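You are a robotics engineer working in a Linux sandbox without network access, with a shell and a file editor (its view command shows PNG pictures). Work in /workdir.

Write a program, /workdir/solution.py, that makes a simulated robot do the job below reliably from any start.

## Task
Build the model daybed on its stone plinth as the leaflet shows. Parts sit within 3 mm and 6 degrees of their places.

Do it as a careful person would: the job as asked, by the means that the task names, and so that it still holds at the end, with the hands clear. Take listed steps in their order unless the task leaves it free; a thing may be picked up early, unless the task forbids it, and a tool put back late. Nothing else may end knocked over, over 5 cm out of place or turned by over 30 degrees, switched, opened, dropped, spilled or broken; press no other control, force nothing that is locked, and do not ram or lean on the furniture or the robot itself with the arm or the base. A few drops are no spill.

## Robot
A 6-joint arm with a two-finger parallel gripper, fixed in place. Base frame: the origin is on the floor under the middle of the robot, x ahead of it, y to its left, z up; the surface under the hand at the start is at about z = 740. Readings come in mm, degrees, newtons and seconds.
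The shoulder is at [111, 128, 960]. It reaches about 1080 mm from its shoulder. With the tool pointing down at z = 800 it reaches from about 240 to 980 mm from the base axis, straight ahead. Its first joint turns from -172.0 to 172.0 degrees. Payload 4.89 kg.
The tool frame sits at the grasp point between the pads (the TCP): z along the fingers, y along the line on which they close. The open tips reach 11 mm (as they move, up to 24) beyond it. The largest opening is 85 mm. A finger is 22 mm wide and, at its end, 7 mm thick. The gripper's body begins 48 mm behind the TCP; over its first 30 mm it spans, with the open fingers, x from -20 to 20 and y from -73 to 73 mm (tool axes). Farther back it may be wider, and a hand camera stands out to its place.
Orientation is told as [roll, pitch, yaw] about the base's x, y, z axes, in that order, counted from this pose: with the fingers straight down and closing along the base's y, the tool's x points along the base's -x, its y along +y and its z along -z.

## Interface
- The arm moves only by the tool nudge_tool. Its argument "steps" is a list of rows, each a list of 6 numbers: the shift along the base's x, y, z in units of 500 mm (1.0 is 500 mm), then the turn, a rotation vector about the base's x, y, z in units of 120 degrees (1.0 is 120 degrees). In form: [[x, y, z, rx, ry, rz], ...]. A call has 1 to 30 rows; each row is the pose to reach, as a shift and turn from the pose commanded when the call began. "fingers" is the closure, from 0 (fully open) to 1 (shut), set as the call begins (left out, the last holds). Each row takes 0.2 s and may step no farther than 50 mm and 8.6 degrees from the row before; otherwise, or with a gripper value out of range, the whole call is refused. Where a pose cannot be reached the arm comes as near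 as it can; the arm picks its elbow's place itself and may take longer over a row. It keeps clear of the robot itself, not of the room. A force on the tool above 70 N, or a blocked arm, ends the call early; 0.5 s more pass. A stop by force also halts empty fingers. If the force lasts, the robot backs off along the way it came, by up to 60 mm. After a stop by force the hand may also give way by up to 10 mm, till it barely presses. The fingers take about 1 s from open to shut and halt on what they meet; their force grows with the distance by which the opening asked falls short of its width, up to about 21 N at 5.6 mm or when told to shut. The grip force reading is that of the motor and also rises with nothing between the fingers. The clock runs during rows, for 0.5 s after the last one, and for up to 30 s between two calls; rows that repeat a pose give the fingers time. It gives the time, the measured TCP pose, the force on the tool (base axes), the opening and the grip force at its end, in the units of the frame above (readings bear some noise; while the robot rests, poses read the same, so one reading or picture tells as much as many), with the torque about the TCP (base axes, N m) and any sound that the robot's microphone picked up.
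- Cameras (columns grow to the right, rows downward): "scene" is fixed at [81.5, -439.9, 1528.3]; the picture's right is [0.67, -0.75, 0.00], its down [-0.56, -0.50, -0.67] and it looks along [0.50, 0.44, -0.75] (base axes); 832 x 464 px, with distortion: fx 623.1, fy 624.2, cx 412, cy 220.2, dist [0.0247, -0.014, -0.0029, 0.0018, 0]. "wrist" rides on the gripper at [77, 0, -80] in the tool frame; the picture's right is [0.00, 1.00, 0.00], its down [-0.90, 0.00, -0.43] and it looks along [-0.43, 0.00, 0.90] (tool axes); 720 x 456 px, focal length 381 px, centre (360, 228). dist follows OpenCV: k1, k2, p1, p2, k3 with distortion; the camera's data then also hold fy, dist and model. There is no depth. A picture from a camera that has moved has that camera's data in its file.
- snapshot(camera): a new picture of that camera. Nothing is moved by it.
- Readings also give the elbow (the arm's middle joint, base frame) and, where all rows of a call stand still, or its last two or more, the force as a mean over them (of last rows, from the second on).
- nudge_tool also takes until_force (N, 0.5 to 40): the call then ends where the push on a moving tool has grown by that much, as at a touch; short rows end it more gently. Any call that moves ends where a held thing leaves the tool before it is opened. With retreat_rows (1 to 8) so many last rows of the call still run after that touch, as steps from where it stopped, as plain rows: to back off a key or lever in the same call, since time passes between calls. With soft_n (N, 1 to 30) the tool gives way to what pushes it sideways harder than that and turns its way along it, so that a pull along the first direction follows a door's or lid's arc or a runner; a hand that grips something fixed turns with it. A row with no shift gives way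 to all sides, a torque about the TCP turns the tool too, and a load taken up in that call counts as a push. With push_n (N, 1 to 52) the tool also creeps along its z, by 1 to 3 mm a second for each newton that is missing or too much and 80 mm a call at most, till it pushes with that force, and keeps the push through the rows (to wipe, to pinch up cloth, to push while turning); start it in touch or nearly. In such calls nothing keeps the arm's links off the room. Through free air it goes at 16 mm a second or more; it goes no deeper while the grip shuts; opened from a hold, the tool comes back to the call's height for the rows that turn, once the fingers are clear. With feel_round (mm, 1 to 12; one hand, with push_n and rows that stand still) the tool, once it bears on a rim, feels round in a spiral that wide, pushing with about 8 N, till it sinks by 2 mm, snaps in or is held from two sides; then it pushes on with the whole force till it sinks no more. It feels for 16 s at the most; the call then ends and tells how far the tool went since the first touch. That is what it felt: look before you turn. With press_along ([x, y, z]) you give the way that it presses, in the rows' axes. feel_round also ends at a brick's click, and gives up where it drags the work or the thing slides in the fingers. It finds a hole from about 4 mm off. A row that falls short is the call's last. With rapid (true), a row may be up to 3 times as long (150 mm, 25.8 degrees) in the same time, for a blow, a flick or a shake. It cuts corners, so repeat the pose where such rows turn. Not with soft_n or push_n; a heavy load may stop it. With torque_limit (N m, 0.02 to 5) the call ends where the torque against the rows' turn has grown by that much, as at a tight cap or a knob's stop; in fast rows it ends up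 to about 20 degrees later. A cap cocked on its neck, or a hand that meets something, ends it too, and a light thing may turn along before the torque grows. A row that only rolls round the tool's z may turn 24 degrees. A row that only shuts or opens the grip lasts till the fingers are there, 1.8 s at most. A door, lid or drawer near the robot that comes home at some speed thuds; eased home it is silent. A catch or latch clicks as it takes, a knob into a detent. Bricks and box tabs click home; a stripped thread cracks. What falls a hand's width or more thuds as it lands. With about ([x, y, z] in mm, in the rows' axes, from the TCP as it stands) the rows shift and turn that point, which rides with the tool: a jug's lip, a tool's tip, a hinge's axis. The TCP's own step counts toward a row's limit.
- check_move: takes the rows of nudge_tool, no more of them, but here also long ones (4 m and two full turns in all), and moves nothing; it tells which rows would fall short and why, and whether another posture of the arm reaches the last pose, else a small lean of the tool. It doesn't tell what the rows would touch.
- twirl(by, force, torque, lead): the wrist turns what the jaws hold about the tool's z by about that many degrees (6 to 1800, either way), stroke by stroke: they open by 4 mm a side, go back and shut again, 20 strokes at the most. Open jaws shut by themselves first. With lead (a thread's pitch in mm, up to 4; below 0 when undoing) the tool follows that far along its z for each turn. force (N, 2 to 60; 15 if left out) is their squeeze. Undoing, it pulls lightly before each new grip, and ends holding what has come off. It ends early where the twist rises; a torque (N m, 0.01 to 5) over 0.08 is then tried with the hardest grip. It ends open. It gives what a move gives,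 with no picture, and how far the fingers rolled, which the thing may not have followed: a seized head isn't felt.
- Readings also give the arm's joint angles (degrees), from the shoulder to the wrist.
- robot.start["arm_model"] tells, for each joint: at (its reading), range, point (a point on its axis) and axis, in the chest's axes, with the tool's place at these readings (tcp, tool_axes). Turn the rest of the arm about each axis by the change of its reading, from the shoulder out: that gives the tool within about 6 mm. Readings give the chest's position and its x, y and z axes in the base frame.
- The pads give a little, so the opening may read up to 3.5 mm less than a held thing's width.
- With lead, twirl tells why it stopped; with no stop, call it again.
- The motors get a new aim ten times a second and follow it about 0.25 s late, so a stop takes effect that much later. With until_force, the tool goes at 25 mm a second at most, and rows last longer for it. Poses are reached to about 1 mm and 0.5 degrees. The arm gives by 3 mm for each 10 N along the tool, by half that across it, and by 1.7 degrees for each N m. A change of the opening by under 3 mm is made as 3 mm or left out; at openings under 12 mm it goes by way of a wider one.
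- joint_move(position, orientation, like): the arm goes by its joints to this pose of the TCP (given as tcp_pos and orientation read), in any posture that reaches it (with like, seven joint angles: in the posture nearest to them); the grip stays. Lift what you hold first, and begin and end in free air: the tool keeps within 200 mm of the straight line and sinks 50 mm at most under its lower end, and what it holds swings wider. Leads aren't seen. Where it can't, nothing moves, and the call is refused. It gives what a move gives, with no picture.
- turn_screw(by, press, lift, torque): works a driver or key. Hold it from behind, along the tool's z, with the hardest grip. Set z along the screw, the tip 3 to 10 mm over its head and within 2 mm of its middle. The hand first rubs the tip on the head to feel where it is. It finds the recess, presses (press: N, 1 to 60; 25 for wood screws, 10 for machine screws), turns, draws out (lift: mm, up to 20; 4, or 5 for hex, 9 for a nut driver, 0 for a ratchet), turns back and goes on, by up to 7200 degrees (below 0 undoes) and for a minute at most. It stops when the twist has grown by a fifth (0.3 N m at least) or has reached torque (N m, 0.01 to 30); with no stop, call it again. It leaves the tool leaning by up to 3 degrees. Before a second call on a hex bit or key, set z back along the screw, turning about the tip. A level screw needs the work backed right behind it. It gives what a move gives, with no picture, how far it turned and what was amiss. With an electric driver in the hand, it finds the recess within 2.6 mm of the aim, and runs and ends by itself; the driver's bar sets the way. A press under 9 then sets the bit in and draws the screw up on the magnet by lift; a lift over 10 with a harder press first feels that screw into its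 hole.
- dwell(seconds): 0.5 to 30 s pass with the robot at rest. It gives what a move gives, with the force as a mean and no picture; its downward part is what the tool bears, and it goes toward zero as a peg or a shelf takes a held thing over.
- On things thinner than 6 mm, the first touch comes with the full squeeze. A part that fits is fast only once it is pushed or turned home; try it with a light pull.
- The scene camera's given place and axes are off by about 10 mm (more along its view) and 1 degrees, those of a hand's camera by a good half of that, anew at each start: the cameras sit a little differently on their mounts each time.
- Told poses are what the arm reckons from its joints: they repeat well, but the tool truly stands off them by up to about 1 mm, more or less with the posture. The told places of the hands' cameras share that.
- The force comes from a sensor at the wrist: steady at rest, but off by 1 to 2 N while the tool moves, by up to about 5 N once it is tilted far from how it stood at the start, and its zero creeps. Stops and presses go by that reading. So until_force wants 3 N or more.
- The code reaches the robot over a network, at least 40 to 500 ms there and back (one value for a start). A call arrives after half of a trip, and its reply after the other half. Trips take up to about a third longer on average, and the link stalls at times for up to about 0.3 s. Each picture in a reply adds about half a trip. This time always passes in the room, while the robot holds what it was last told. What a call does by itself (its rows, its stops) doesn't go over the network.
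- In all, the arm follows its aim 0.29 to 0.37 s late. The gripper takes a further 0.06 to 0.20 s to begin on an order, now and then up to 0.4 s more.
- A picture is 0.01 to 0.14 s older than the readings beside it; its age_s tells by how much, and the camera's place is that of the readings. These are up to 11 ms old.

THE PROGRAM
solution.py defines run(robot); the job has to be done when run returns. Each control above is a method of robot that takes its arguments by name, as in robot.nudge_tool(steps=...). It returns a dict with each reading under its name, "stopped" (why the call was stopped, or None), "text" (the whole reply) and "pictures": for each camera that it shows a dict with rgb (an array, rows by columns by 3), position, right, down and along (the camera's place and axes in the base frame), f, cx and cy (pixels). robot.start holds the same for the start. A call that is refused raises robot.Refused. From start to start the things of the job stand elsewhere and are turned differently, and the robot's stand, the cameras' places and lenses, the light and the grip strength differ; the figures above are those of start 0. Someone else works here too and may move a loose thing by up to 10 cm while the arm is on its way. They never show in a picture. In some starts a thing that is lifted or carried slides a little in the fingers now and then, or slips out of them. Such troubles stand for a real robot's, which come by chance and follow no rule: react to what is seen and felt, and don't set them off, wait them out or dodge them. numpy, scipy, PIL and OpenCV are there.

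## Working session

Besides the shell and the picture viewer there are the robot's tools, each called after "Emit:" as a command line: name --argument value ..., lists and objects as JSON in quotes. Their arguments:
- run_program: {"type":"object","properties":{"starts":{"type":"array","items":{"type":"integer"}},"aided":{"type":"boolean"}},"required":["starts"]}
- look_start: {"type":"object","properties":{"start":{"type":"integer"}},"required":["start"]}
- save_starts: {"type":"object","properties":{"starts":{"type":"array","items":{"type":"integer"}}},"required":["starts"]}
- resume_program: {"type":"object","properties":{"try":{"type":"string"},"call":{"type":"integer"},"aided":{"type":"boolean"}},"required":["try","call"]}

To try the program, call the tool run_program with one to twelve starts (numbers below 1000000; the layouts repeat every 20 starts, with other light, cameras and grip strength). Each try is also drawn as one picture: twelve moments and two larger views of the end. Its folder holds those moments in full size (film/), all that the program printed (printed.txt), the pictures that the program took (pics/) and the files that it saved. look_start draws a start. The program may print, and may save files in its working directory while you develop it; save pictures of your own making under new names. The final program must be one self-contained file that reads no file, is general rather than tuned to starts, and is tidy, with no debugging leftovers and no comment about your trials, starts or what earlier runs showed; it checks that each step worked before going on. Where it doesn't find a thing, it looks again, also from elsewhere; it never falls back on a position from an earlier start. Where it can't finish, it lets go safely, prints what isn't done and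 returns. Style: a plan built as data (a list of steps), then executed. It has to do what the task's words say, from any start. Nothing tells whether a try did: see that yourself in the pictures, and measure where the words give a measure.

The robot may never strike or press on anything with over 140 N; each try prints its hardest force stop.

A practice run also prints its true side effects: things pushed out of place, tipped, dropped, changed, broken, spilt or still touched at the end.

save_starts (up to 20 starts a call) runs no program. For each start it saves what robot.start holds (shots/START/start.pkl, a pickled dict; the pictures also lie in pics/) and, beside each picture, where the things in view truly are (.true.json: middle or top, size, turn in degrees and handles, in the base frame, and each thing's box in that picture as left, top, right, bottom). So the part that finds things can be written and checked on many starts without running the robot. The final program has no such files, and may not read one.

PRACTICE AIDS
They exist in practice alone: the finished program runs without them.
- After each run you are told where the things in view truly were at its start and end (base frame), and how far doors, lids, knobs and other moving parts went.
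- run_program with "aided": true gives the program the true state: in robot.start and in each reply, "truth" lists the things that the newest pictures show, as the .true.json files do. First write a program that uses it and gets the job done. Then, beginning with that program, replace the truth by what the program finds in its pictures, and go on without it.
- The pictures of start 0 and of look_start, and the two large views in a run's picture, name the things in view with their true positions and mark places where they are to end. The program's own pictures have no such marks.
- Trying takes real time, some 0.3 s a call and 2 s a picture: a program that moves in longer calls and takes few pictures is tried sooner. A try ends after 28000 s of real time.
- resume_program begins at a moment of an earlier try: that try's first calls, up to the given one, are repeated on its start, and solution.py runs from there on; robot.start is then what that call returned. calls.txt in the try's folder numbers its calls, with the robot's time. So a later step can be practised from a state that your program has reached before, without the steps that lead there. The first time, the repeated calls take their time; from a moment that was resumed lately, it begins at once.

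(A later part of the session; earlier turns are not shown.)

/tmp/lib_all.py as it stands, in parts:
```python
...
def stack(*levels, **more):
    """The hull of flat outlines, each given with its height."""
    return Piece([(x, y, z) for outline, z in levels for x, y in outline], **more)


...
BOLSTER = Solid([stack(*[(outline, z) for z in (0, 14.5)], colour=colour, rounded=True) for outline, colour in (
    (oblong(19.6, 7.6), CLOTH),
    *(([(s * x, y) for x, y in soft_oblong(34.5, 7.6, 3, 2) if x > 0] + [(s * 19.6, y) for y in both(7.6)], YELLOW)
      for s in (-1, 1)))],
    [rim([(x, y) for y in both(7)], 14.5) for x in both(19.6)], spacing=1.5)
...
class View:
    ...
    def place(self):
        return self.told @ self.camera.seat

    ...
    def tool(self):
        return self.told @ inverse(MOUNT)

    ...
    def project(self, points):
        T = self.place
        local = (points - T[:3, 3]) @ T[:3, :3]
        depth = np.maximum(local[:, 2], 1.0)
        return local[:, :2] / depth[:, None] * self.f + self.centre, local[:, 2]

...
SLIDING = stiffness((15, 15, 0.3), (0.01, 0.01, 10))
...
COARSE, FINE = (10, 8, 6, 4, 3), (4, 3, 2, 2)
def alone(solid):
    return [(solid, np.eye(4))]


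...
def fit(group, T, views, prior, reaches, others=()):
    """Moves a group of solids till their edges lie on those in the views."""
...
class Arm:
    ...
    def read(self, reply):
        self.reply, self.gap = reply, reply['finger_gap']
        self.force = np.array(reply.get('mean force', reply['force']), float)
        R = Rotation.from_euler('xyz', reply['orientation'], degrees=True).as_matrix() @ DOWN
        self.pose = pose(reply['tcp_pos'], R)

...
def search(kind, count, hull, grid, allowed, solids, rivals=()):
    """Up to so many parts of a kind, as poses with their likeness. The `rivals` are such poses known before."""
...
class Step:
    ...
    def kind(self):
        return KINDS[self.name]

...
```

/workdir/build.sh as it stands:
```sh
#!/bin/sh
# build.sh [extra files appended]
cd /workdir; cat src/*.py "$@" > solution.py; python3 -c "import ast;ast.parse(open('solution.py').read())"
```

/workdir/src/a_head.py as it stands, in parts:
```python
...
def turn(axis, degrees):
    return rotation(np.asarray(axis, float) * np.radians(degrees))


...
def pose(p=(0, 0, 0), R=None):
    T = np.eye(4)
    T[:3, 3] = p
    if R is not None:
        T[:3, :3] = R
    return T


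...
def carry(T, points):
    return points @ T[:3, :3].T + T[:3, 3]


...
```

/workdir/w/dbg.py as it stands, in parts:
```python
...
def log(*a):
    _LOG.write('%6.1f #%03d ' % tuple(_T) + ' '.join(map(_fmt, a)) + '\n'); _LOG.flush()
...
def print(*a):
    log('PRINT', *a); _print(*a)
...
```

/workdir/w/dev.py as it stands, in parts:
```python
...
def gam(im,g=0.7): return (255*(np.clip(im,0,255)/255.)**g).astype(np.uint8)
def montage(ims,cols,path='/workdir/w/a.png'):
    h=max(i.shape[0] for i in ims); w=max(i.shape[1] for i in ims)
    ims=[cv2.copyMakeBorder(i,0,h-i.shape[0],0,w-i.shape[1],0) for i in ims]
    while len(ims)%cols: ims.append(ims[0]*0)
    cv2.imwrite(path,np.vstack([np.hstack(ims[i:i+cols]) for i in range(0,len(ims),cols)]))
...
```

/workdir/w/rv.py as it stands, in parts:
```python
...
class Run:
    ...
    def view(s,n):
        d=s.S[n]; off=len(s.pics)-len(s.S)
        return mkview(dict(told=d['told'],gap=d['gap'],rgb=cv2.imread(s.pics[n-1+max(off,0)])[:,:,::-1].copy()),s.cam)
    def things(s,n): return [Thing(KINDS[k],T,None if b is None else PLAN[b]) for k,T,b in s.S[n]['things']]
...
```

```bash
cd /workdir && cat > w/t50.py <<'E'
import sys; A=sys.argv[1:]; sys.argv=sys.argv[:1]
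exec(open('/workdir/w/rv.py').read().split("if __name__")[0])
def top(name,n):
    R=Run(name); v=R.view(n); th=min((t for t in R.things(n+1) if t.kind.name=='bolster'),key=lambda t:np.linalg.norm((t.middle-v.tool[:3,3])[:2]))
    T=fit(alone(BOLSTER),th.pose,[v],SLIDING,FINE)
    if T[:3,0]@(v.place[:3,3]-T[:3,3])<0: T=T@pose(R=turn(Z,180))
    g=np.stack(np.meshgrid(np.arange(-38,38,.1),np.arange(-10,10,.1),[15.]),-1)[:,:,0]
    uv=v.project(carry(T,g.reshape(-1,3)))[0].reshape(*g.shape[:2],2).astype(np.float32)
    im=cv2.remap(v.rgb[:,:,::-1].copy(),uv[...,0],uv[...,1],cv2.INTER_CUBIC).astype(np.float32)
    hp=im/(cv2.GaussianBlur(im,(0,0),14)+1)
    return np.vstack([gam(np.uint8(im)),np.uint8(np.clip(128+(hp-1)*900,0,255))])
ims=[top(*a) for a in (('050_start175',106),('050_start175',112),('051_start175',1),('051_start175',11))]
montage(ims,2)
E
python3 w/t50.py
```

```text
(no output)
```

View /workdir/w/a.png

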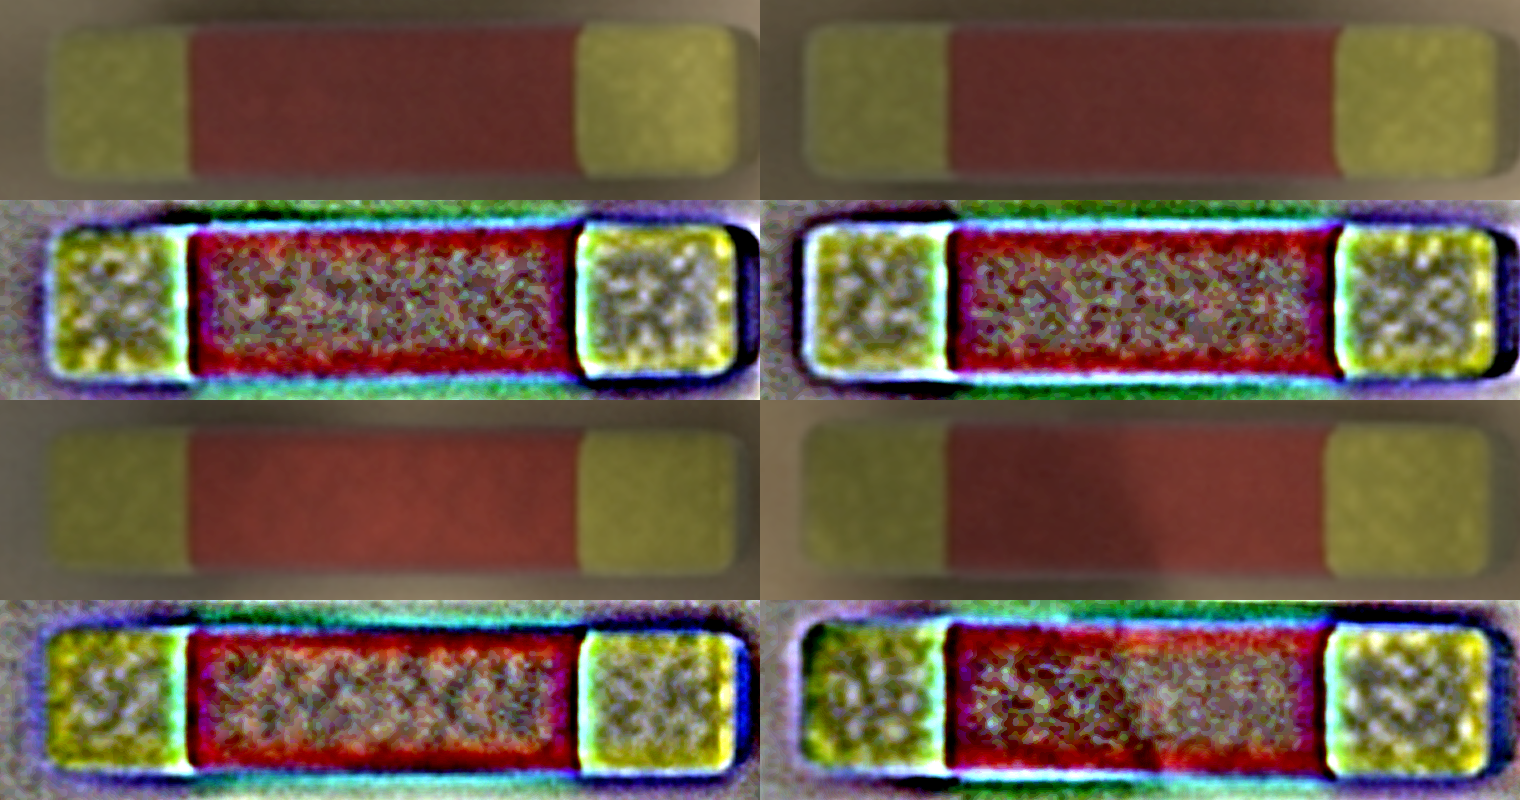

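```bash
cd /workdir && ./build.sh w/dbg.py
```

```text
(no output)
```

Emit:
run_program --starts '[169,180,181,182,183,184,185,186,187,188]'

```text
start 169: the program ran to its end; ended at 890 s after 514 calls; force stops 0; side effects: none; picture: runs/052_start169/film.png
truly, at the start (base frame, mm): stone plinth middle [685.0, 33.0, 748.0], turned -90.0 degrees; model leg middle [504.0, 50.0, 770.0], turned -152.0 degrees; model leg middle [843.0, 176.0, 770.0], turned 180.0 degrees; model leg middle [548.0, -35.0, 770.0], turned 44.0 degrees; model leg middle [845.0, -107.0, 770.0], turned -86.0 degrees; short apron middle [865.0, -192.0, 761.0], turned -90.0 degrees; long apron middle [800.0, 33.0, 756.0], turned -90.0 degrees; short apron middle [952.0, -250.0, 748.0], turned -85.0 degrees; long apron middle [850.0, 33.0, 756.0], turned -90.0 degrees; seat frame middle [701.0, 261.0, 746.0], turned -2.0 degrees; yellow model pad middle [729.0, 368.0, 746.0], turned 2.0 degrees; red model pad middle [723.0, 444.0, 746.0], turned 0.0 degrees; model backrest middle [905.0, 33.0, 764.0], turned -90.0 degrees; model armrest middle [655.0, -216.0, 760.0], turned 0.0 degrees; model armrest middle [655.0, -262.0, 760.0], turned 0.0 degrees; model bolster middle [791.0, -227.0, 747.0], turned -118.0 degrees
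truly, at the end (base frame, mm): stone plinth middle [685.0, 33.0, 748.0], turned -90.0 degrees; model leg middle [640.0, -71.0, 776.0], turned -90.0 degrees; model leg middle [730.0, -71.0, 776.0], turned 0.0 degrees; model leg middle [640.0, 137.0, 776.0], turned -180.0 degrees; long apron middle [640.0, 33.0, 785.0], turned 90.0 degrees; short apron middle [684.0, -72.0, 785.0], turned 0.0 degrees; long apron middle [731.0, 33.0, 785.0], turned 90.0 degrees; seat frame middle [685.0, 33.0, 802.0], turned -90.0 degrees; yellow model pad middle [665.0, 33.0, 810.0], turned -90.0 degrees; red model pad middle [703.0, 33.0, 810.0], turned 90.0 degrees; model backrest middle [732.0, 33.0, 820.0], turned 90.0 degrees; model armrest middle [680.0, 139.0, 816.0], turned 0.0 degrees; model armrest middle [680.0, -73.0, 816.0], turned 0.0 degrees; model bolster middle [685.0, 119.0, 823.0], turned -90.0 degrees; model cushion middle [685.0, -16.0, 823.0], turned 180.0 degrees; model bolster middle [685.0, -52.0, 823.0], turned -90.0 degrees
Trying again: the cushion is not in the fingers

start 180: the program ran to its end; ended at 931 s after 492 calls; force stops 0; side effects: none; picture: runs/052_start180/film.png
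truly, at the start (base frame, mm): stone plinth middle [574.0, 81.0, 748.0], turned -91.0 degrees; model leg middle [697.0, -79.0, 770.0], turned 59.0 degrees; model leg middle [596.0, -344.0, 770.0], turned -73.0 degrees; model leg middle [818.0, -234.0, 770.0], turned -10.0 degrees; model leg middle [423.0, 185.0, 770.0], turned -143.0 degrees; short apron middle [561.0, -242.0, 751.0], turned -1.0 degrees; long apron middle [700.0, 83.0, 756.0], turned -90.0 degrees; short apron middle [815.0, -142.0, 761.0], turned -90.0 degrees; long apron middle [750.0, 83.0, 756.0], turned -90.0 degrees; seat frame middle [604.0, 306.0, 746.0], turned -5.0 degrees; yellow model pad middle [653.0, 414.0, 746.0], turned 3.0 degrees; red model pad middle [608.0, 499.0, 746.0], turned 1.0 degrees; model backrest middle [805.0, 83.0, 764.0], turned -90.0 degrees; model armrest middle [555.0, -166.0, 760.0], turned 0.0 degrees; model armrest middle [555.0, -212.0, 760.0], turned 0.0 degrees; model bolster middle [676.0, -182.0, 747.0], turned -48.0 degrees
truly, at the end (base frame, mm): stone plinth middle [574.0, 81.0, 748.0], turned -91.0 degrees; model leg middle [531.0, 186.0, 776.0], turned 178.0 degrees; model leg middle [616.0, -24.0, 776.0], turned -1.0 degrees; model leg middle [526.0, -22.0, 776.0], turned -91.0 degrees; short apron middle [571.0, -24.0, 785.0], turned 179.0 degrees; seat frame middle [574.0, 80.0, 802.0], turned -91.0 degrees; yellow model pad middle [554.0, 81.0, 810.0], turned 89.0 degrees; red model pad middle [592.0, 79.0, 810.0], turned -91.0 degrees; model backrest middle [621.0, 78.0, 820.0], turned 89.0 degrees; model armrest middle [571.0, 186.0, 816.0], turned -1.0 degrees; model armrest middle [566.0, -25.0, 816.0], turned -1.0 degrees; model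 bolster middle [572.0, -6.0, 823.0], turned -91.0 degrees; model cushion middle [575.0, 130.0, 823.0], turned 179.0 degrees; model bolster middle [575.0, 166.0, 823.0], turned -92.0 degrees; model cushion middle [572.0, 30.0, 823.0], turned -3.0 degrees; model table middle [573.0, 80.0, 828.0], turned 89.0 degrees
Trying again: the red pad is not in the fingers

start 181: the program ran to its end; ended at 856 s after 493 calls; force stops 0; side effects: none; picture: runs/052_start181/film.png
truly, at the start (base frame, mm): stone plinth middle [596.0, 139.0, 748.0], turned 26.0 degrees; model leg middle [559.0, 306.0, 770.0], turned -171.0 degrees; model leg middle [860.0, -20.0, 770.0], turned 58.0 degrees; model leg middle [696.0, -210.0, 770.0], turned -64.0 degrees; model leg middle [678.0, -153.0, 770.0], turned -178.0 degrees; short apron middle [916.0, -129.0, 756.0], turned -125.0 degrees; long apron middle [850.0, 183.0, 756.0], turned -90.0 degrees; short apron middle [1035.0, -145.0, 751.0], turned -68.0 degrees; long apron middle [900.0, 183.0, 756.0], turned -90.0 degrees; seat frame middle [805.0, 405.0, 746.0], turned 6.0 degrees; yellow model pad middle [847.0, 529.0, 746.0], turned 0.0 degrees; model backrest middle [955.0, 183.0, 764.0], turned -90.0 degrees; model armrest middle [705.0, -66.0, 760.0], turned 0.0 degrees; model armrest middle [705.0, -112.0, 760.0], turned 0.0 degrees; model bolster middle [934.0, -210.0, 747.0], turned -88.0 degrees; model cushion middle [792.0, -195.0, 747.0], turned -94.0 degrees
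truly, at the end (base frame, mm): stone plinth middle [596.0, 139.0, 748.0], turned 26.0 degrees; model leg middle [483.0, 134.0, 776.0], turned 26.0 degrees; model leg middle [522.0, 53.0, 776.0], turned 115.0 degrees; model leg middle [709.0, 144.0, 776.0], turned -64.0 degrees; short apron middle [503.0, 93.0, 785.0], turned -64.0 degrees; long apron middle [576.0, 180.0, 785.0], turned 26.0 degrees; long apron middle [616.0, 99.0, 785.0], turned 26.0 degrees; seat frame middle [596.0, 139.0, 802.0], turned 26.0 degrees; yellow model pad middle [605.0, 122.0, 810.0], turned 26.0 degrees; red model pad middle [588.0, 156.0, 810.0], turned 26.0 degrees; model backrest middle [575.0, 181.0, 820.0], turned -154.0 degrees; model armrest middle [504.0, 88.0, 816.0], turned 116.0 degrees; model armrest middle [693.0, 182.0, 816.0], turned 116.0 degrees; model bolster middle [673.0, 177.0, 823.0], turned 26.0 degrees; model cushion middle [551.0, 117.0, 823.0], turned -153.0 degrees; model bolster middle [519.0, 102.0, 823.0], turned -154.0 degrees

start 182: the program ran to its end; ended at 1222 s after 613 calls; force stops 0; side effects: none; picture: runs/052_start182/film.png
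truly, at the start (base frame, mm): stone plinth middle [578.0, 191.0, 748.0], turned -88.0 degrees; model leg middle [402.0, 143.0, 770.0], turned -11.0 degrees; model leg middle [447.0, 77.0, 770.0], turned -30.0 degrees; model leg middle [726.0, -187.0, 770.0], turned 161.0 degrees; model leg middle [323.0, 113.0, 770.0], turned -164.0 degrees; short apron middle [765.0, -42.0, 761.0], turned -90.0 degrees; long apron middle [700.0, 183.0, 756.0], turned -90.0 degrees; short apron middle [855.0, -92.0, 751.0], turned -88.0 degrees; long apron middle [771.0, 183.0, 753.0], turned -94.0 degrees; seat frame middle [527.0, 408.0, 746.0], turned 3.0 degrees; yellow model pad middle [643.0, 517.0, 746.0], turned -7.0 degrees; red model pad middle [567.0, 586.0, 746.0], turned 2.0 degrees; model backrest middle [805.0, 183.0, 764.0], turned -90.0 degrees; model armrest middle [555.0, -66.0, 760.0], turned 0.0 degrees; model armrest middle [555.0, -112.0, 760.0], turned 0.0 degrees; model bolster middle [666.0, -97.0, 747.0], turned -82.0 degrees
truly, at the end (base frame, mm): stone plinth middle [578.0, 191.0, 748.0], turned -88.0 degrees; model leg middle [535.0, 86.0, 776.0], turned -179.0 degrees; model leg middle [530.0, 294.0, 776.0], turned -89.0 degrees; model leg middle [625.0, 88.0, 776.0], turned 91.0 degrees; short apron middle [580.0, 87.0, 785.0], turned -179.0 degrees; long apron middle [623.0, 193.0, 785.0], turned -89.0 degrees; seat frame middle [577.0, 191.0, 802.0], turned -89.0 degrees; yellow model pad middle [558.0, 192.0, 810.0], turned 91.0 degrees; red model pad middle [596.0, 192.0, 810.0], turned 91.0 degrees; model backrest middle [624.0, 192.0, 820.0], turned -89.0 degrees; model armrest middle [574.0, 85.0, 816.0], turned 2.0 degrees; model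 armrest middle [570.0, 297.0, 816.0], turned 1.0 degrees; model bolster middle [579.0, 105.0, 823.0], turned -89.0 degrees; model cushion middle [578.0, 142.0, 823.0], turned 92.0 degrees; model bolster middle [575.0, 277.0, 823.0], turned 92.0 degrees; model cushion middle [577.0, 241.0, 823.0], turned 3.0 degrees
Trying again: the fingers met something over the long apron
Trying again: the red pad is not in the fingers
Trying again: the red pad is not in the fingers
Trying again: the red pad is not in the fingers
Trying again: the red pad is not in the fingers
Trying again: the red pad is not in the fingers
Trying again: the armrest is not in the fingers

start 183: the program ran to its end; ended at 844 s after 464 calls; force stops 0; side effects: none; picture: runs/052_start183/film.png
truly, at the start (base frame, mm): stone plinth middle [626.0, 185.0, 748.0], turned -92.0 degrees; model leg middle [769.0, 17.0, 770.0], turned -104.0 degrees; model leg middle [526.0, -137.0, 770.0], turned 76.0 degrees; model leg middle [724.0, -127.0, 770.0], turned 95.0 degrees; model leg middle [470.0, 140.0, 770.0], turned -146.0 degrees; short apron middle [925.0, -171.0, 751.0], turned -70.0 degrees; long apron middle [750.0, 183.0, 756.0], turned -90.0 degrees; short apron middle [838.0, -49.0, 754.0], turned -149.0 degrees; long apron middle [800.0, 183.0, 756.0], turned -90.0 degrees; seat frame middle [633.0, 412.0, 746.0], turned 3.0 degrees; model backrest middle [855.0, 183.0, 764.0], turned -90.0 degrees; model armrest middle [605.0, -66.0, 760.0], turned 0.0 degrees; model armrest middle [605.0, -112.0, 760.0], turned 0.0 degrees; model bolster middle [729.0, -67.0, 747.0], turned -94.0 degrees; model cushion middle [629.0, -164.0, 747.0], turned -73.0 degrees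; model bolster middle [795.0, -150.0, 747.0], turned -11.0 degrees
truly, at the end (base frame, mm): stone plinth middle [626.0, 185.0, 748.0], turned -92.0 degrees; model leg middle [668.0, 80.0, 776.0], turned -92.0 degrees; model leg middle [584.0, 290.0, 776.0], turned -2.0 degrees; model leg middle [578.0, 83.0, 776.0], turned -2.0 degrees; long apron middle [581.0, 187.0, 785.0], turned 88.0 degrees; short apron middle [623.0, 81.0, 785.0], turned 178.0 degrees; long apron middle [672.0, 184.0, 785.0], turned 88.0 degrees; seat frame middle [626.0, 186.0, 802.0], turned -92.0 degrees; yellow model pad middle [606.0, 187.0, 810.0], turned 88.0 degrees; red model pad middle [644.0, 186.0, 810.0], turned -92.0 degrees; model backrest middle [673.0, 185.0, 820.0], turned -91.0 degrees; model armrest middle [618.0, 80.0, 816.0], turned -2.0 degrees; model armrest middle [624.0, 292.0, 816.0], turned -2.0 degrees; model bolster middle [629.0, 272.0, 823.0], turned -91.0 degrees; model cushion middle [624.0, 136.0, 823.0], turned 88.0 degrees; model bolster middle [624.0, 101.0, 823.0], turned 88.0 degrees

start 184: the program ran to its end; ended at 938 s after 548 calls; force stops 0; side effects: none; picture: runs/052_start184/film.png
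truly, at the start (base frame, mm): stone plinth middle [576.0, 96.0, 748.0], turned -91.0 degrees; model leg middle [475.0, -84.0, 770.0], turned -109.0 degrees; model leg middle [452.0, 41.0, 770.0], turned -37.0 degrees; model leg middle [781.0, -151.0, 773.0], turned -158.0 degrees; model leg middle [732.0, -95.0, 757.0], turned 2.0 degrees; short apron middle [778.0, -249.0, 749.0], turned 129.0 degrees; long apron middle [700.0, 83.0, 756.0], turned -90.0 degrees; short apron middle [876.0, -247.0, 751.0], turned -81.0 degrees; long apron middle [750.0, 83.0, 756.0], turned -90.0 degrees; seat frame middle [609.0, 314.0, 746.0], turned -1.0 degrees; yellow model pad middle [550.0, 415.0, 746.0], turned 3.0 degrees; red model pad middle [558.0, 484.0, 746.0], turned -2.0 degrees; model backrest middle [805.0, 83.0, 764.0], turned -90.0 degrees; model armrest middle [555.0, -166.0, 760.0], turned 0.0 degrees; model armrest middle [555.0, -212.0, 760.0], turned 0.0 degrees; model bolster middle [742.0, -59.0, 747.0], turned -89.0 degrees
truly, at the end (base frame, mm): stone plinth middle [576.0, 96.0, 748.0], turned -91.0 degrees; model leg middle [534.0, 201.0, 776.0], turned 179.0 degrees; model leg middle [529.0, -7.0, 776.0], turned 179.0 degrees; model leg middle [619.0, -8.0, 776.0], turned -92.0 degrees; short apron middle [574.0, -8.0, 785.0], turned -1.0 degrees; long apron middle [622.0, 95.0, 785.0], turned 89.0 degrees; seat frame middle [577.0, 96.0, 802.0], turned -91.0 degrees; yellow model pad middle [557.0, 97.0, 810.0], turned 89.0 degrees; red model pad middle [596.0, 95.0, 810.0], turned -91.0 degrees; model backrest middle [624.0, 95.0, 820.0], turned -91.0 degrees; model armrest middle [569.0, -10.0, 816.0], turned -1.0 degrees; model armrest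 middle [574.0, 202.0, 816.0], turned -1.0 degrees; model bolster middle [576.0, 10.0, 823.0], turned -91.0 degrees; model cushion middle [575.0, 46.0, 823.0], turned 179.0 degrees; model bolster middle [579.0, 182.0, 823.0], turned -91.0 degrees; model cushion middle [577.0, 146.0, 823.0], turned -1.0 degrees
Trying again: the fingers met something over the short apron

start 185: the program ran to its end; ended at 849 s after 482 calls; force stops 0; side effects: none; picture: runs/052_start185/film.png
truly, at the start (base frame, mm): stone plinth middle [681.0, -12.0, 748.0], turned -90.0 degrees; model leg middle [580.0, -94.0, 770.0], turned 111.0 degrees; model leg middle [740.0, -400.0, 770.0], turned 18.0 degrees; model leg middle [427.0, -62.0, 770.0], turned 172.0 degrees; model leg middle [547.0, -45.0, 770.0], turned 126.0 degrees; short apron middle [647.0, -201.0, 763.0], turned -35.0 degrees; long apron middle [800.0, -17.0, 756.0], turned -90.0 degrees; short apron middle [932.0, -386.0, 751.0], turned -98.0 degrees; long apron middle [850.0, -17.0, 756.0], turned -90.0 degrees; seat frame middle [655.0, 211.0, 746.0], turned 2.0 degrees; yellow model pad middle [887.0, 263.0, 746.0], turned 165.0 degrees; red model pad middle [660.0, 355.0, 746.0], turned 20.0 degrees; model backrest middle [905.0, -17.0, 764.0], turned -90.0 degrees; model armrest middle [655.0, -266.0, 760.0], turned 0.0 degrees; model armrest middle [655.0, -312.0, 760.0], turned 0.0 degrees; model bolster middle [512.0, -136.0, 747.0], turned -151.0 degrees
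truly, at the end (base frame, mm): stone plinth middle [681.0, -12.0, 748.0], turned -90.0 degrees; model leg middle [637.0, -116.0, 776.0], turned 90.0 degrees; model leg middle [727.0, -115.0, 776.0], turned -180.0 degrees; short apron middle [682.0, -115.0, 785.0], turned -179.0 degrees; seat frame middle [681.0, -11.0, 802.0], turned -90.0 degrees; yellow model pad middle [662.0, -11.0, 810.0], turned -90.0 degrees; red model pad middle [700.0, -11.0, 810.0], turned 90.0 degrees; model backrest middle [728.0, -10.0, 820.0], turned -90.0 degrees; model armrest middle [677.0, -117.0, 816.0], turned 0.0 degrees; model armrest middle [676.0, 95.0, 816.0], turned 0.0 degrees; model bolster middle [681.0, 75.0, 823.0], turned -89.0 degrees; model cushion middle [680.0, 39.0, 823.0], turned 91.0 degrees; model bolster middle [681.0, -97.0, 823.0], turned 90.0 degrees; model cushion middle [681.0, -61.0, 823.0], turned 1.0 degrees; model table middle [681.0, -12.0, 828.0], turned 90.0 degrees; daybed leaflet middle [1040.0, -30.0, 873.0], turned -89.0 degrees

start 186: the program ran to its end; ended at 1069 s after 522 calls; force stops 0; side effects: none; picture: runs/052_start186/film.png
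truly, at the start (base frame, mm): stone plinth middle [675.0, 146.0, 748.0], turned -92.0 degrees; model leg middle [757.0, -147.0, 770.0], turned 30.0 degrees; model leg middle [818.0, -177.0, 770.0], turned 78.0 degrees; model leg middle [572.0, -53.0, 770.0], turned -87.0 degrees; model leg middle [716.0, 2.0, 755.0], turned 100.0 degrees; short apron middle [865.0, -92.0, 761.0], turned -90.0 degrees; long apron middle [800.0, 133.0, 756.0], turned -90.0 degrees; short apron middle [952.0, -97.0, 753.0], turned -9.0 degrees; long apron middle [523.0, 76.0, 751.0], turned -61.0 degrees; seat frame middle [724.0, 357.0, 746.0], turned 0.0 degrees; yellow model pad middle [819.0, 462.0, 746.0], turned -3.0 degrees; red model pad middle [645.0, 541.0, 746.0], turned 0.0 degrees; model backrest middle [905.0, 133.0, 764.0], turned -90.0 degrees; model armrest middle [655.0, -116.0, 760.0], turned 0.0 degrees; model armrest middle [655.0, -162.0, 760.0], turned 0.0 degrees; model bolster middle [508.0, -166.0, 747.0], turned -149.0 degrees
truly, at the end (base frame, mm): stone plinth middle [675.0, 146.0, 748.0], turned -92.0 degrees; model leg middle [717.0, 41.0, 776.0], turned 178.0 degrees; model leg middle [627.0, 44.0, 776.0], turned 89.0 degrees; model leg middle [632.0, 252.0, 776.0], turned 89.0 degrees; long apron middle [630.0, 148.0, 785.0], turned 89.0 degrees; short apron middle [671.0, 42.0, 785.0], turned -1.0 degrees; long apron middle [720.0, 146.0, 785.0], turned -92.0 degrees; seat frame middle [674.0, 147.0, 802.0], turned -92.0 degrees; yellow model pad middle [655.0, 148.0, 810.0], turned 88.0 degrees; red model pad middle [693.0, 146.0, 810.0], turned 89.0 degrees; model backrest middle [721.0, 146.0, 820.0], turned -92.0 degrees; model armrest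 middle [673.0, 253.0, 816.0], turned -2.0 degrees; model armrest middle [666.0, 41.0, 816.0], turned -1.0 degrees; model bolster middle [676.0, 232.0, 823.0], turned -91.0 degrees; model cushion middle [673.0, 97.0, 823.0], turned -3.0 degrees; model bolster middle [672.0, 60.0, 823.0], turned -92.0 degrees

start 187: the program ran to its end; ended at 900 s after 542 calls; force stops 0; side effects: none; picture: runs/052_start187/film.png
truly, at the start (base frame, mm): stone plinth middle [508.0, -461.0, 748.0], turned -135.0 degrees; model leg middle [270.0, -776.0, 770.0], turned 33.0 degrees; model leg middle [564.0, -832.0, 770.0], turned 30.0 degrees; model leg middle [304.0, -807.0, 770.0], turned 115.0 degrees; model leg middle [423.0, -399.0, 770.0], turned -43.0 degrees; short apron middle [468.0, -914.0, 751.0], turned -158.0 degrees; long apron middle [369.0, -300.0, 751.0], turned -173.0 degrees; short apron middle [433.0, -749.0, 754.0], turned 39.0 degrees; long apron middle [624.0, -578.0, 756.0], turned -135.0 degrees; seat frame middle [698.0, -359.0, 746.0], turned -45.0 degrees; yellow model pad middle [722.0, -208.0, 746.0], turned 128.0 degrees; red model pad middle [833.0, -209.0, 746.0], turned -39.0 degrees; model backrest middle [663.0, -617.0, 764.0], turned -135.0 degrees; model armrest middle [310.0, -616.0, 760.0], turned -45.0 degrees; model armrest middle [278.0, -648.0, 760.0], turned -45.0 degrees; model bolster middle [205.0, -490.0, 747.0], turned -74.0 degrees
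truly, at the end (base frame, mm): stone plinth middle [508.0, -461.0, 748.0], turned -135.0 degrees; model leg middle [402.0, -503.0, 776.0], turned -135.0 degrees; model leg middle [466.0, -567.0, 776.0], turned 45.0 degrees; model leg middle [549.0, -356.0, 776.0], turned 45.0 degrees; short apron middle [434.0, -535.0, 785.0], turned 135.0 degrees; seat frame middle [507.0, -462.0, 802.0], turned -135.0 degrees; yellow model pad middle [493.0, -448.0, 810.0], turned 45.0 degrees; red model pad middle [519.0, -475.0, 810.0], turned -135.0 degrees; model backrest middle [540.0, -495.0, 820.0], turned 45.0 degrees; model armrest middle [428.0, -533.0, 816.0], turned -45.0 degrees; model armrest middle [578.0, -384.0, 816.0], turned -45.0 degrees; model bolster middle [445.0, -523.0, 823.0], turned 45.0 degrees; model cushion middle [542.0, -426.0, 823.0], turned -135.0 degrees; model bolster middle [567.0, -403.0, 823.0], turned 45.0 degrees; model cushion middle [471.0, -497.0, 823.0], turned 135.0 degrees; model table middle [507.0, -462.0, 828.0], turned -135.0 degrees

start 188: the program ran to its end; ended at 961 s after 534 calls; force stops 0; side effects: none; picture: runs/052_start188/film.png
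truly, at the start (base frame, mm): stone plinth middle [525.0, 137.0, 748.0], turned 130.0 degrees; model leg middle [543.0, -120.0, 770.0], turned 119.0 degrees; model leg middle [694.0, 145.0, 770.0], turned -89.0 degrees; model leg middle [583.0, -208.0, 770.0], turned 55.0 degrees; model leg middle [703.0, -90.0, 770.0], turned -96.0 degrees; short apron middle [758.0, 10.0, 751.0], turned -7.0 degrees; long apron middle [800.0, 133.0, 756.0], turned -90.0 degrees; short apron middle [878.0, -81.0, 757.0], turned 129.0 degrees; long apron middle [850.0, 133.0, 756.0], turned -90.0 degrees; seat frame middle [767.0, 368.0, 746.0], turned 1.0 degrees; yellow model pad middle [697.0, 475.0, 746.0], turned -2.0 degrees; red model pad middle [697.0, 538.0, 746.0], turned -4.0 degrees; model backrest middle [905.0, 133.0, 764.0], turned -90.0 degrees; model armrest middle [655.0, -116.0, 760.0], turned 0.0 degrees; model armrest middle [655.0, -162.0, 760.0], turned 0.0 degrees; model bolster middle [783.0, -121.0, 747.0], turned -63.0 degrees
truly, at the end (base frame, mm): stone plinth middle [525.0, 137.0, 748.0], turned 130.0 degrees; model leg middle [557.0, 28.0, 776.0], turned 130.0 degrees; model leg middle [627.0, 86.0, 776.0], turned 40.0 degrees; model leg middle [424.0, 188.0, 776.0], turned 40.0 degrees; long apron middle [491.0, 108.0, 785.0], turned -50.0 degrees; short apron middle [592.0, 57.0, 785.0], turned -140.0 degrees; seat frame middle [526.0, 137.0, 802.0], turned 130.0 degrees; yellow model pad middle [541.0, 149.0, 810.0], turned -50.0 degrees; red model pad middle [511.0, 124.0, 810.0], turned -50.0 degrees; model backrest middle [490.0, 106.0, 820.0], turned -50.0 degrees; model armrest middle [598.0, 58.0, 816.0], turned -140.0 degrees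; model armrest middle [462.0, 222.0, 816.0], turned -140.0 degrees; model bolster middle [581.0, 70.0, 823.0], turned -50.0 degrees; model cushion middle [494.0, 175.0, 823.0], turned -141.0 degrees; model bolster middle [471.0, 202.0, 823.0], turned 130.0 degrees; model cushion middle [558.0, 98.0, 823.0], turned -50.0 degrees
```

```bash
cd /workdir; cat runs/052_start182/printed.txt | head -3; grep -A75 "STEP red pad" runs/052_start182/log.txt | grep -E "^ +[0-9]" | grep -v "stopped\|!short\|!travel" | cut -c1-170 | head -90
```

```text
Trying again: the fingers met something over the long apron
Trying again: the red pad is not in the fingers
Trying again: the red pad is not in the fingers
 530.3 #093 STEP red pad (0 18.60 64) from [566. 586. 746.] cost 4.5 w37 tip[-30, 0, 8] tilt 0/0 gaps 44/49 drop 5.8
 530.3 #093   shove
 544.7 #093     shoving [0.18 0.32 0.53] [-0.4  1.7 -0.5]
 547.7 #093     shoved [  2.28 -47.78   0.53] [-0.7  1.8 -0.6]
 565.6 #097   check red pad [567.7  541.38 746.  ] [-0.01  0.35 -1.44  0.    0.   -0.13] 0.77
 565.6 #097   missing []
 565.6 #097 STEP red pad (0 18.60 64) from [568. 542. 746.] cost 2.8 w37 tip[-30, 0, 8] tilt 0/0 gaps 55/49 drop 5.8
 572.7 #098     confirm [-0.32  0.04 -0.47] 0.08 0.65
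 578.8 #098     took short 0.26 error [0.21 0.01 0.26] gap 36.90 force [-0.02 -1.23  0.75]
 580.6 #098   !lost red pad [567.41 541.64 804.98] goal [595.04 192.81 802.98] gap 1.50
 582.4 #098 PRINT Trying again: the red pad is not in the fingers
 595.3 #102   found red pad [567.62 542.14 746.  ] 2 tilt 0 0.80
 595.3 #102   missing []
 595.3 #102 STEP red pad (0 18.60 64) from [568. 542. 746.] cost 2.8 w37 tip[-30, 0, 8] tilt 0/0 gaps 55/49 drop 5.8
 602.1 #103     confirm [-0.7  -0.25 -0.4 ] 0.04 0.67
 608.1 #103     took short 0.19 error [-0.14 -0.04  0.19] gap 36.90 force [-0.45 -0.91  0.3 ]
 610.2 #103   !lost red pad [566.51 541.6  805.5 ] goal [595.04 192.81 802.98] gap 2.30
 612.3 #103 PRINT Trying again: the red pad is not in the fingers
 626.7 #107   found red pad [558.98 541.91 746.  ] 4 tilt 0 0.74
 626.7 #107   missing []
 626.7 #107 STEP red pad (0 18.60 64) from [559. 542. 746.] cost 2.8 w37 tip[-30, 0, 8] tilt 0/0 gaps 55/49 drop 5.8
 630.4 #108     confirm [-0.31 -0.16 -0.54] 0.14 0.65
 637.2 #108     took short -0.17 error [0.16 0.23 0.03] gap 36.90 force [ 0.13 -0.97  0.5 ]
 639.0 #109     held [-0.    0.01  1.26  0.    0.33  0.02] 0.69 0.84 0.92
 641.8 #109   !lost red pad [576.39 505.92 844.38] goal [595.04 192.81 802.98] gap 0.00
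 643.8 #109 PRINT Trying again: the red pad is not in the fingers
 659.1 #113   found red pad [558.52 541.76 746.  ] 4 tilt 0 0.76
 659.1 #113   missing []
 659.1 #113 STEP red pad (0 18.60 64) from [559. 542. 746.] cost 2.8 w37 tip[-30, 0, 8] tilt 0/0 gaps 55/49 drop 5.8
 665.5 #114     confirm [-0.31 -0.09 -0.44] 0.02 0.65
 673.2 #114     took short 0.13 error [0.07 0.58 0.32] gap 36.90 force [ 0.1  -1.04  0.72]
 675.7 #114   !lost red pad [558.26 540.9  805.17] goal [595.04 192.81 802.98] gap 0.00
 677.5 #114 PRINT Trying again: the red pad is not in the fingers
 690.6 #118   found red pad [553.19 542.62 746.  ] 3 tilt 0 0.81
 690.6 #118   missing []
 690.6 #118 STEP red pad (0 18.60 64) from [553. 543. 746.] cost 2.8 w37 tip[-30, 0, 8] tilt 0/0 gaps 55/49 drop 5.8
 697.5 #119     confirm [-1.06 -0.19 -0.3 ] 0.03 0.58
 703.6 #119     took short -0.81 error [ 0.81  0.09 -0.81] gap 36.90 force [ 0.39 -0.49  0.38]
 705.6 #119   !lost red pad [551.94 542.22 806.3 ] goal [595.04 192.81 802.98] gap 2.70
 707.4 #119 PRINT Trying again: the red pad is not in the fingers
 722.0 #123   found red pad [545.2  541.94 746.  ] 4 tilt 0 0.74
 722.0 #123   missing []
 722.0 #123 STEP red pad (0 18.60 64) from [545. 542. 746.] cost 2.8 w37 tip[-30, 0, 8] tilt 0/0 gaps 55/49 drop 5.8
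 725.8 #124     confirm [-0.48  0.05 -0.55] 0.08 0.66
 732.0 #124     took short 0.04 error [-0.01 -0.01  0.14] gap 36.90 force [ 0.68 -0.83  0.25]
 733.8 #125     held [-0.    0.01  0.99  0.    0.24  0.01] 0.77 0.85 0.91
 739.4 #126     held [-0.   -0.01  0.92  0.    0.82  0.  ] 0.70 0.75 0.90
 739.4 #126     model [ 0.34 -0.23  0.01] 0.08 0.87
 739.4 #126     miss [0.79 0.63 0.65]
 742.1 #127     held [-0.   -0.03  0.51  0.    0.39  0.01] 0.82 0.88 0.95
 742.1 #127     model [-0.13  0.18  0.17] 0.04 1.09
 742.1 #127     miss [0.45 0.57 0.39]
 744.7 #128     held [-0.   -0.02  0.37  0.    0.04  0.01] 0.86 0.90 0.96
 744.7 #128     model [ 0.03 -0.03 -0.05] 0.00 1.07
 744.7 #128     miss [0.77 0.66 0.65]
 747.1 #129     held [-0.   -0.02  0.59  0.    0.36  0.01] 0.76 0.79 0.96
 747.1 #129     model [-0.19 -0.07 -0.02] 0.02 1.05
 747.1 #129     miss [0.98 0.69 0.63]
 749.6 #130     held [ 0.   -0.01  0.6   0.    0.1   0.01] 0.77 0.83 0.95
 749.6 #130     model [-0.04  0.07 -0.1 ] 0.04 1.09
 749.6 #130     miss [0.77 0.13 0.26]
 754.0 #130     in short 0.77 force [ 0.1 -1.3  0.7] at [ 0.36  0.18  0.81  0.08 -0.2  -0.33]
 756.2 #130     slid [-1.48 18.82 69.42] [-0.7 -2.4  1.1] False
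 772.0 #130     pressed -0.13 [ 0.9 -0.6  1.1]
 786.4 #130     pressed -0.29 [-0.6 -1.3  0.8]
 788.2 #131     model [ 0.27 -0.08  0.01] 0.04 1.00
 788.2 #131     inspect [-0.03  0.    0.13 -0.04  0.   -0.18] 0.67 0.68
 788.2 #131 STEP bolster (-86 0 76) from [ 857. -188.  747.] cost 0.1 w16 tip[0, 0, 3] tilt 0/0 gaps 34/28 drop 0.0
 794.9 #132     confirm [ 0.5  -0.05 -0.03] 0.19 0.52
 801.1 #132     took short 0.09 error [-0.38 -0.12 -0.01] gap 16.00 force [-0.08 -1.48  0.47]
 808.1 #134     model [ 0.04 -0.08 -0.02] 0.01 0.81
 808.1 #134     miss [0.37 1.09 0.42]
 811.1 #135     model [-0.03 -0.06  0.17] 0.00 0.73
 811.1 #135     miss [0.14 0.3  0.19]
 813.5 #135     in short 0.40 force [ 0.3 -1.4  0.9] at [ 0.45 -0.25  0.4  -0.1  -0.2   0.25]
 817.4 #136     model [ 0.08 -0.16 -0.08] 0.06 0.81
 817.4 #136     inspect [ 0.46  0.2  -0.22 -0.11  0.6  -0.  ] 0.55 0.55
 817.4 #136 STEP bolster (86 0 76) from [666. -96. 747.] cost 0.1 w16 tip[0, 0, 3] tilt 0/0 gaps 34/28 drop 0.0
 821.6 #137     confirm [ 0.05 -0.14 -0.03] 0.19 0.61
 828.0 #137     took short 0.18 error [-0.11 -0.3   0.08] gap 16.00 force [-0.71 -0.95  0.15]
 833.0 #139     model [-0.07  0.6   0.01] 0.01 0.71
 833.0 #139     miss [0.17 0.3  0.66]
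 836.0 #140     model [-0.12 -0.04 -0.02] 0.03 0.61
 836.0 #140     miss [0.26 0.65 0.18]
 838.4 #141     model [ 0.15  0.04 -0.05] 0.03 0.62
 838.4 #141     miss [0.37 0.5  0.24]
 840.9 #142     model [-0.24 -0.06 -0.08] 0.02 0.63
 840.9 #142     miss [0.59 0.28 0.23]
 843.2 #143     model [ 0.18 -0.18  0.07] 0.09 0.64
 843.2 #143     miss [0.5  0.12 0.34]
```

```bash
cd /workdir && cat > w/t51.py <<'E'
import glob,re,collections
T=collections.Counter(); L=collections.defaultdict(list)
for f in sorted(glob.glob('/workdir/runs/0[345]*/log.txt')):
    run=f.split('/')[-2]
    if int(run[:3]) not in (30,33,39,42,43,44,48,49,50,52): continue
    key=None; t0=0
    for l in open(f):
        m=re.search(r'STEP ([a-z ]+) \(.* (w\d+ tip\[.*\])',l) or re.search(r'park ([a-z ]+) from.* (w\d+ tip\[.*\])',l)
        if m: key=(m.group(1),m.group(2).replace('-',''))
        if ' took ' in l and key: T[key]+=1; t0=float(l.split()[0])
        if '!lost' in l and key: L[key].append((run[:3]+'_'+run[9:],round(float(l.split()[0])-t0,1),l.split('gap')[-1].strip()))
for k,v in sorted(T.items()):
    if v>3 or L[k]: print(k,v,len(L[k]),L[k][:12])
E
python3 w/t51.py | cut -c1-420
```

```text
('armrest', 'w26 tip[33, 2, 23]') 5 1 [('042_150', 0.0, '0.00')]
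('armrest', 'w40 tip[0, 6, 11]') 1 1 [('033_132', 8.2, '0.00')]
('armrest', 'w8 tip[0, 0, 28]') 29 1 [('042_150', 7.3, '0.00')]
('armrest', 'w8 tip[0, 0, 30]') 111 5 [('033_132', 6.2, '0.00'), ('039_139', 5.2, '0.00'), ('042_144', 3.8, '0.00'), ('048_166', 6.1, '0.00'), ('052_182', 6.8, '0.00')]
('armrest', 'w8 tip[10, 0, 30]') 6 0 []
('backrest', 'w16 tip[74, 2, 30]') 1 1 [('044_158', 0.0, '0.00')]
('backrest', 'w8 tip[45, 0, 24]') 38 0 []
('backrest', 'w8 tip[45, 0, 29]') 38 2 [('033_133', 4.1, '0.00'), ('043_153', 1.6, '0.00')]
('bolster', 'w16 tip[0, 0, 3]') 143 4 [('030_103', 5.5, '0.00'), ('042_146', 1.7, '0.00'), ('042_151', 0.0, '0.00'), ('050_175', 5.7, '0.00')]
('bolster', 'w16 tip[12, 0, 3]') 9 0 []
('bolster', 'w16 tip[24, 0, 3]') 4 0 []
('bolster', 'w70 tip[0, 0, 3]') 21 0 []
('cushion', 'w36 tip[0, 0, 3]') 154 4 [('030_100', 4.6, '0.00'), ('030_108', 2.4, '0.00'), ('042_143', 6.2, '0.00'), ('052_169', 5.2, '0.00')]
('cushion', 'w36 tip[0, 0, 5]') 4 1 [('039_131', 4.2, '0.00')]
('cushion', 'w36 tip[5, 0, 3]') 11 1 [('050_175', 5.5, '0.00')]
('cushion', 'w36 tip[5, 0, 5]') 4 1 [('039_131', 1.7, '0.00')]
('cushion', 'w41 tip[4, 4, 7]') 1 1 [('039_139', 1.3, '0.00')]
('leg', 'w18 tip[0, 0, 24]') 9 0 []
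('leg', 'w18 tip[0, 0, 29]') 4 0 []
('leg', 'w18 tip[0, 4, 19]') 172 0 []
('leg', 'w18 tip[4, 0, 19]') 129 1 [('030_106', 6.7, '0.00')]
('leg', 'w18 tip[8, 0, 19]') 9 0 []
('long apron', 'w18 tip[40, 0, 11]') 137 3 [('039_141', 1.7, '0.00'), ('048_170', 0.0, '0.00'), ('048_178', 1.8, '0.00')]
('long apron', 'w18 tip[40, 0, 15]') 47 4 [('039_138', 3.4, '0.00'), ('042_151', 1.8, '0.00'), ('042_151', 4.6, '0.00'), ('048_178', 1.7, '0.00')]
('long apron', 'w24 tip[19, 5, 10]') 3 2 [('039_138', 0.0, '6.40'), ('039_138', 5.9, '5.30')]
('long apron', 'w6 tip[19, 0, 8]') 8 0 []
('low table', 'w46 tip[0, 0, 12]') 39 0 []
('low table', 'w46 tip[0, 0, 16]') 33 1 [('043_155', 12.2, '0.00')]
('red pad', 'w37 tip[30, 0, 8]') 83 9 [('030_106', 1.7, '2.90'), ('039_135', 3.4, '0.00'), ('043_157', 4.8, '0.00'), ('052_180', 1.7, '2.30'), ('052_182', 1.8, '1.50'), ('052_182', 2.1, '2.30'), ('052_182', 4.6, '0.00'), ('052_182', 2.5, '0.00'), ('052_182', 2.0, '2.70')]
('seat frame', 'w14 tip[0, 0, 2]') 96 7 [('030_104', 1.6, '0.00'), ('033_129', 1.7, '0.00'), ('039_135', 5.4, '0.00'), ('042_143', 5.4, '0.00'), ('043_156', 1.5, '0.00'), ('048_169', 13.8, '0.00'), ('048_169', 5.1, '0.00')]
('short apron', 'w18 tip[0, 0, 12]') 33 0 []
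('short apron', 'w18 tip[0, 0, 15]') 9 0 []
('short apron', 'w18 tip[0, 0, 9]') 81 0 []
('short apron', 'w18 tip[10, 0, 12]') 5 0 []
('short apron', 'w18 tip[10, 0, 9]') 17 0 []
('short apron', 'w18 tip[22, 0, 12]') 4 0 []
('short apron', 'w18 tip[22, 0, 15]') 13 0 []
('short apron', 'w70 tip[0, 2, 18]') 4 0 []
('short apron', 'w70 tip[0, 4, 10]') 7 2 [('042_146', 13.2, '0.00'), ('048_166', 5.7, '0.00')]
('short apron', 'w70 tip[0, 4, 18]') 8 0 []
('short apron', 'w70 tip[0, 4, 28]') 12 0 []
('short apron', 'w70 tip[0, 6, 18]') 9 0 []
('short apron', 'w70 tip[0, 6, 30]') 6 0 []
('yellow pad', 'w37 tip[30, 0, 6]') 75 3 [('033_132', 5.0, '0.00'), ('043_162', 0.0, '0.00'), ('050_173', 3.6, '0.00')]
('yellow pad', 'w37 tip[30, 0, 8]') 5 0 []
```

```bash
cd /workdir && cat > w/t52.py <<'E'
import glob,re,collections,sys
for f in sorted(glob.glob('/workdir/runs/05[02]*/log.txt')):
    out=[]; key=None; n=0
    for l in open(f):
        m=re.search(r'STEP ([a-z ]+) \(',l) or re.search(r'park ([a-z ]+) from',l)
        if m: key=m.group(1)
        if ' took ' in l: n+=1
        m=re.search(r'held \[(.*)\] (\S+) (\S+)',l)
        if m:
            v=list(map(float,m.group(1).split()))
            if (v[2]>2.3 or abs(v[4])>4) and float(m.group(3))>float(m.group(2))+0.08: out.append(f'{key}:{v[2]:.0f}/{v[4]:.0f}')
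        if '!lost' in l: out.append(key.upper())
    print(f.split('/')[-2],n,out)
E
python3 w/t52.py; grep -h "gripper_force" runs/052_start18[0-8]/log.txt | sort | uniq -c
```

```text
050_start169 11 ['short apron:3/0']
050_start172 19 ['low table:5/-1']
050_start173 23 ['YELLOW PAD', 'backrest:3/-0', 'backrest:1/6']
050_start174 19 []
050_start175 21 ['BOLSTER', 'CUSHION', 'armrest:3/-2', 'armrest:2/-2']
050_start176 20 ['armrest:-1/5']
050_start177 20 ['leg:3/0', 'long apron:1/4', 'low table:6/-1']
050_start178 21 ['short apron:2/-0', 'armrest:2/-1', 'armrest:4/-1']
052_start169 21 ['leg:6/2', 'seat frame:4/1', 'seat frame:4/-9', 'CUSHION', 'backrest:3/-3', 'armrest:3/-2']
052_start180 21 ['short apron:3/0', 'RED PAD', 'backrest:4/-1']
052_start181 20 ['backrest:3/-0']
052_start182 26 ['short apron:4/-1', 'RED PAD', 'RED PAD', 'RED PAD', 'RED PAD', 'RED PAD', 'backrest:5/-0', 'armrest:3/-2', 'ARMREST', 'armrest:2/-2']
052_start183 19 ['backrest:4/-2', 'armrest:6/-2', 'armrest:6/-1']
052_start184 21 ['backrest:4/-0', 'armrest:2/-1', 'armrest:4/3']
052_start185 20 ['armrest:4/1']
052_start186 22 ['red pad:2/-1', 'backrest:4/-2', 'armrest:4/1', 'armrest:3/-2']
052_start187 21 ['short apron:4/-0', 'armrest:4/-1', 'armrest:4/-1']
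052_start188 21 []
      1 gripper_force: 14.9
      1 gripper_force: 30.2
```

```bash
cd /workdir && grep -H "gripper_force" runs/0[345]*/log.txt | sed 's/runs.//;s/.log.txt:gripper_force//' | awk '{a[$1]=a[$1]" "$2} END{for(k in a) print k,a[k]}' | sort | cut -c1-60 | column -c 200; cat w/dbg.py; tail -3 runs/052_start182/calls.txt
```

```text
import pickle, time  #DBG
np.set_printoptions(precision=2, suppress=True, linewidth=200)
_LOG = open('log.txt', 'w')
_T = [0.0, 0]
def _fmt(a):
    if isinstance(a, (float, np.floating)): return '%.2f' % a
    if isinstance(a, tuple): return '(' + ' '.join(map(_fmt, a)) + ')'
    return str(a)
def log(*a):
    _LOG.write('%6.1f #%03d ' % tuple(_T) + ' '.join(map(_fmt, a)) + '\n'); _LOG.flush()
def describe(m):
    a, b = m.thing.pose @ m.grip.tool, m.goal @ m.grip.tool
    tip = m.grip.tool[:3, 3] + tip_reach(m.grip.width) * m.grip.tool[:3, 2]
    return f"from {m.thing.middle.round()} cost {m.cost:.1f} w{m.grip.width:.0f} tip{tip.round().astype(int).tolist()} tilt {slope(-a[:3,2]):.0f}/{slope(-b[:3,2]):.0f} gaps {m.take_gap}/{m.leave_gap} drop {m.drop}"
_read, _look, _print = Arm.read, Arm.look, print
_STATE = open('state.pkl', 'wb')
_B = []
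def _r(self, reply):
    _T[0] = reply['t']; _read(self, reply)
    if reply.get('stopped') and 'grown' not in reply['stopped'] and 'touch' not in reply['stopped']: log('  !stopped', reply['stopped'][:150])
    if reply.get('sound') : log('  !sound', reply['sound'])
def _l(self):
    v = _look(self); _T[1] += 1
    b = _B[0]; room = b.room
    pickle.dump(dict(n=_T[1], t=_T[0], told=v.told, gap=v.gap, seat=self.camera.seat, tint=self.camera.tint, pose=self.pose, plinth=room.plinth, bench=room.bench,
                     things=[(t.kind.name, t.pose, PLAN.index(t.built) if t.built else None) for t in room.things],
                     held=b.hands.move and (b.hands.move.thing.kind.name, b.hands.hold, b.hands.move.grip.width, b.hands.move.goal)), _STATE); _STATE.flush()
    return v
Arm.read, Arm.look = _r, _l
def print(*a):
    log('PRINT', *a); _print(*a)
def run(robot):
    _B.append(Builder(robot)); _B[0].build(); log('END cpu', time.process_time())
_TRUTH = []
_ainit = Arm.__init__
def _ai(self, robot):
    class Spy:
        def __getattr__(s, name): return getattr(robot, name)
        def snapshot(s, **k):
            r = robot.snapshot(**k); t = r.get('truth')
            if t: _TRUTH.append(t['things'] if isinstance(t, dict) else t)
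            return r
    _ainit(self, Spy())
Arm.__init__ = _ai
_stock = Eyes.take_stock
def _ts(self, views, *a):
    t0 = time.process_time(); _stock(self, views, *a)
    if time.process_time() - t0 > 15: log('  slow stock', time.process_time() - t0)
    seen = {tuple(t['centre']): t for L in _TRUTH[-len(views):] for t in L if 'centre' in t and 'plinth' not in t['name']}
    for c, t in seen.items():
        mine = [th for th in self.room.things if th.kind.name.split()[-1] in t['name'] and (th.kind.name.split()[0] in t['name'] or 'table' in t['name'])]
        th = min(mine, key=lambda th: np.linalg.norm(th.middle - c), default=None)
        if th is None or np.linalg.norm(th.middle - c) > 3 or abs(slope(th.pose[:3, 2]) - t['tilt']) > 8:
            log('  TRUTH', t['name'], np.array(c), t['yaw'], 'tilt', t['tilt'], 'mine', th and (th.middle.round(), round(slope(th.pose[:3, 2]))))
Eyes.take_stock = _ts
611 1215.5 s nudge_tool
612 1215.8 s snapshot
613 1222.1 s nudge_toolbash: column: command not found
```

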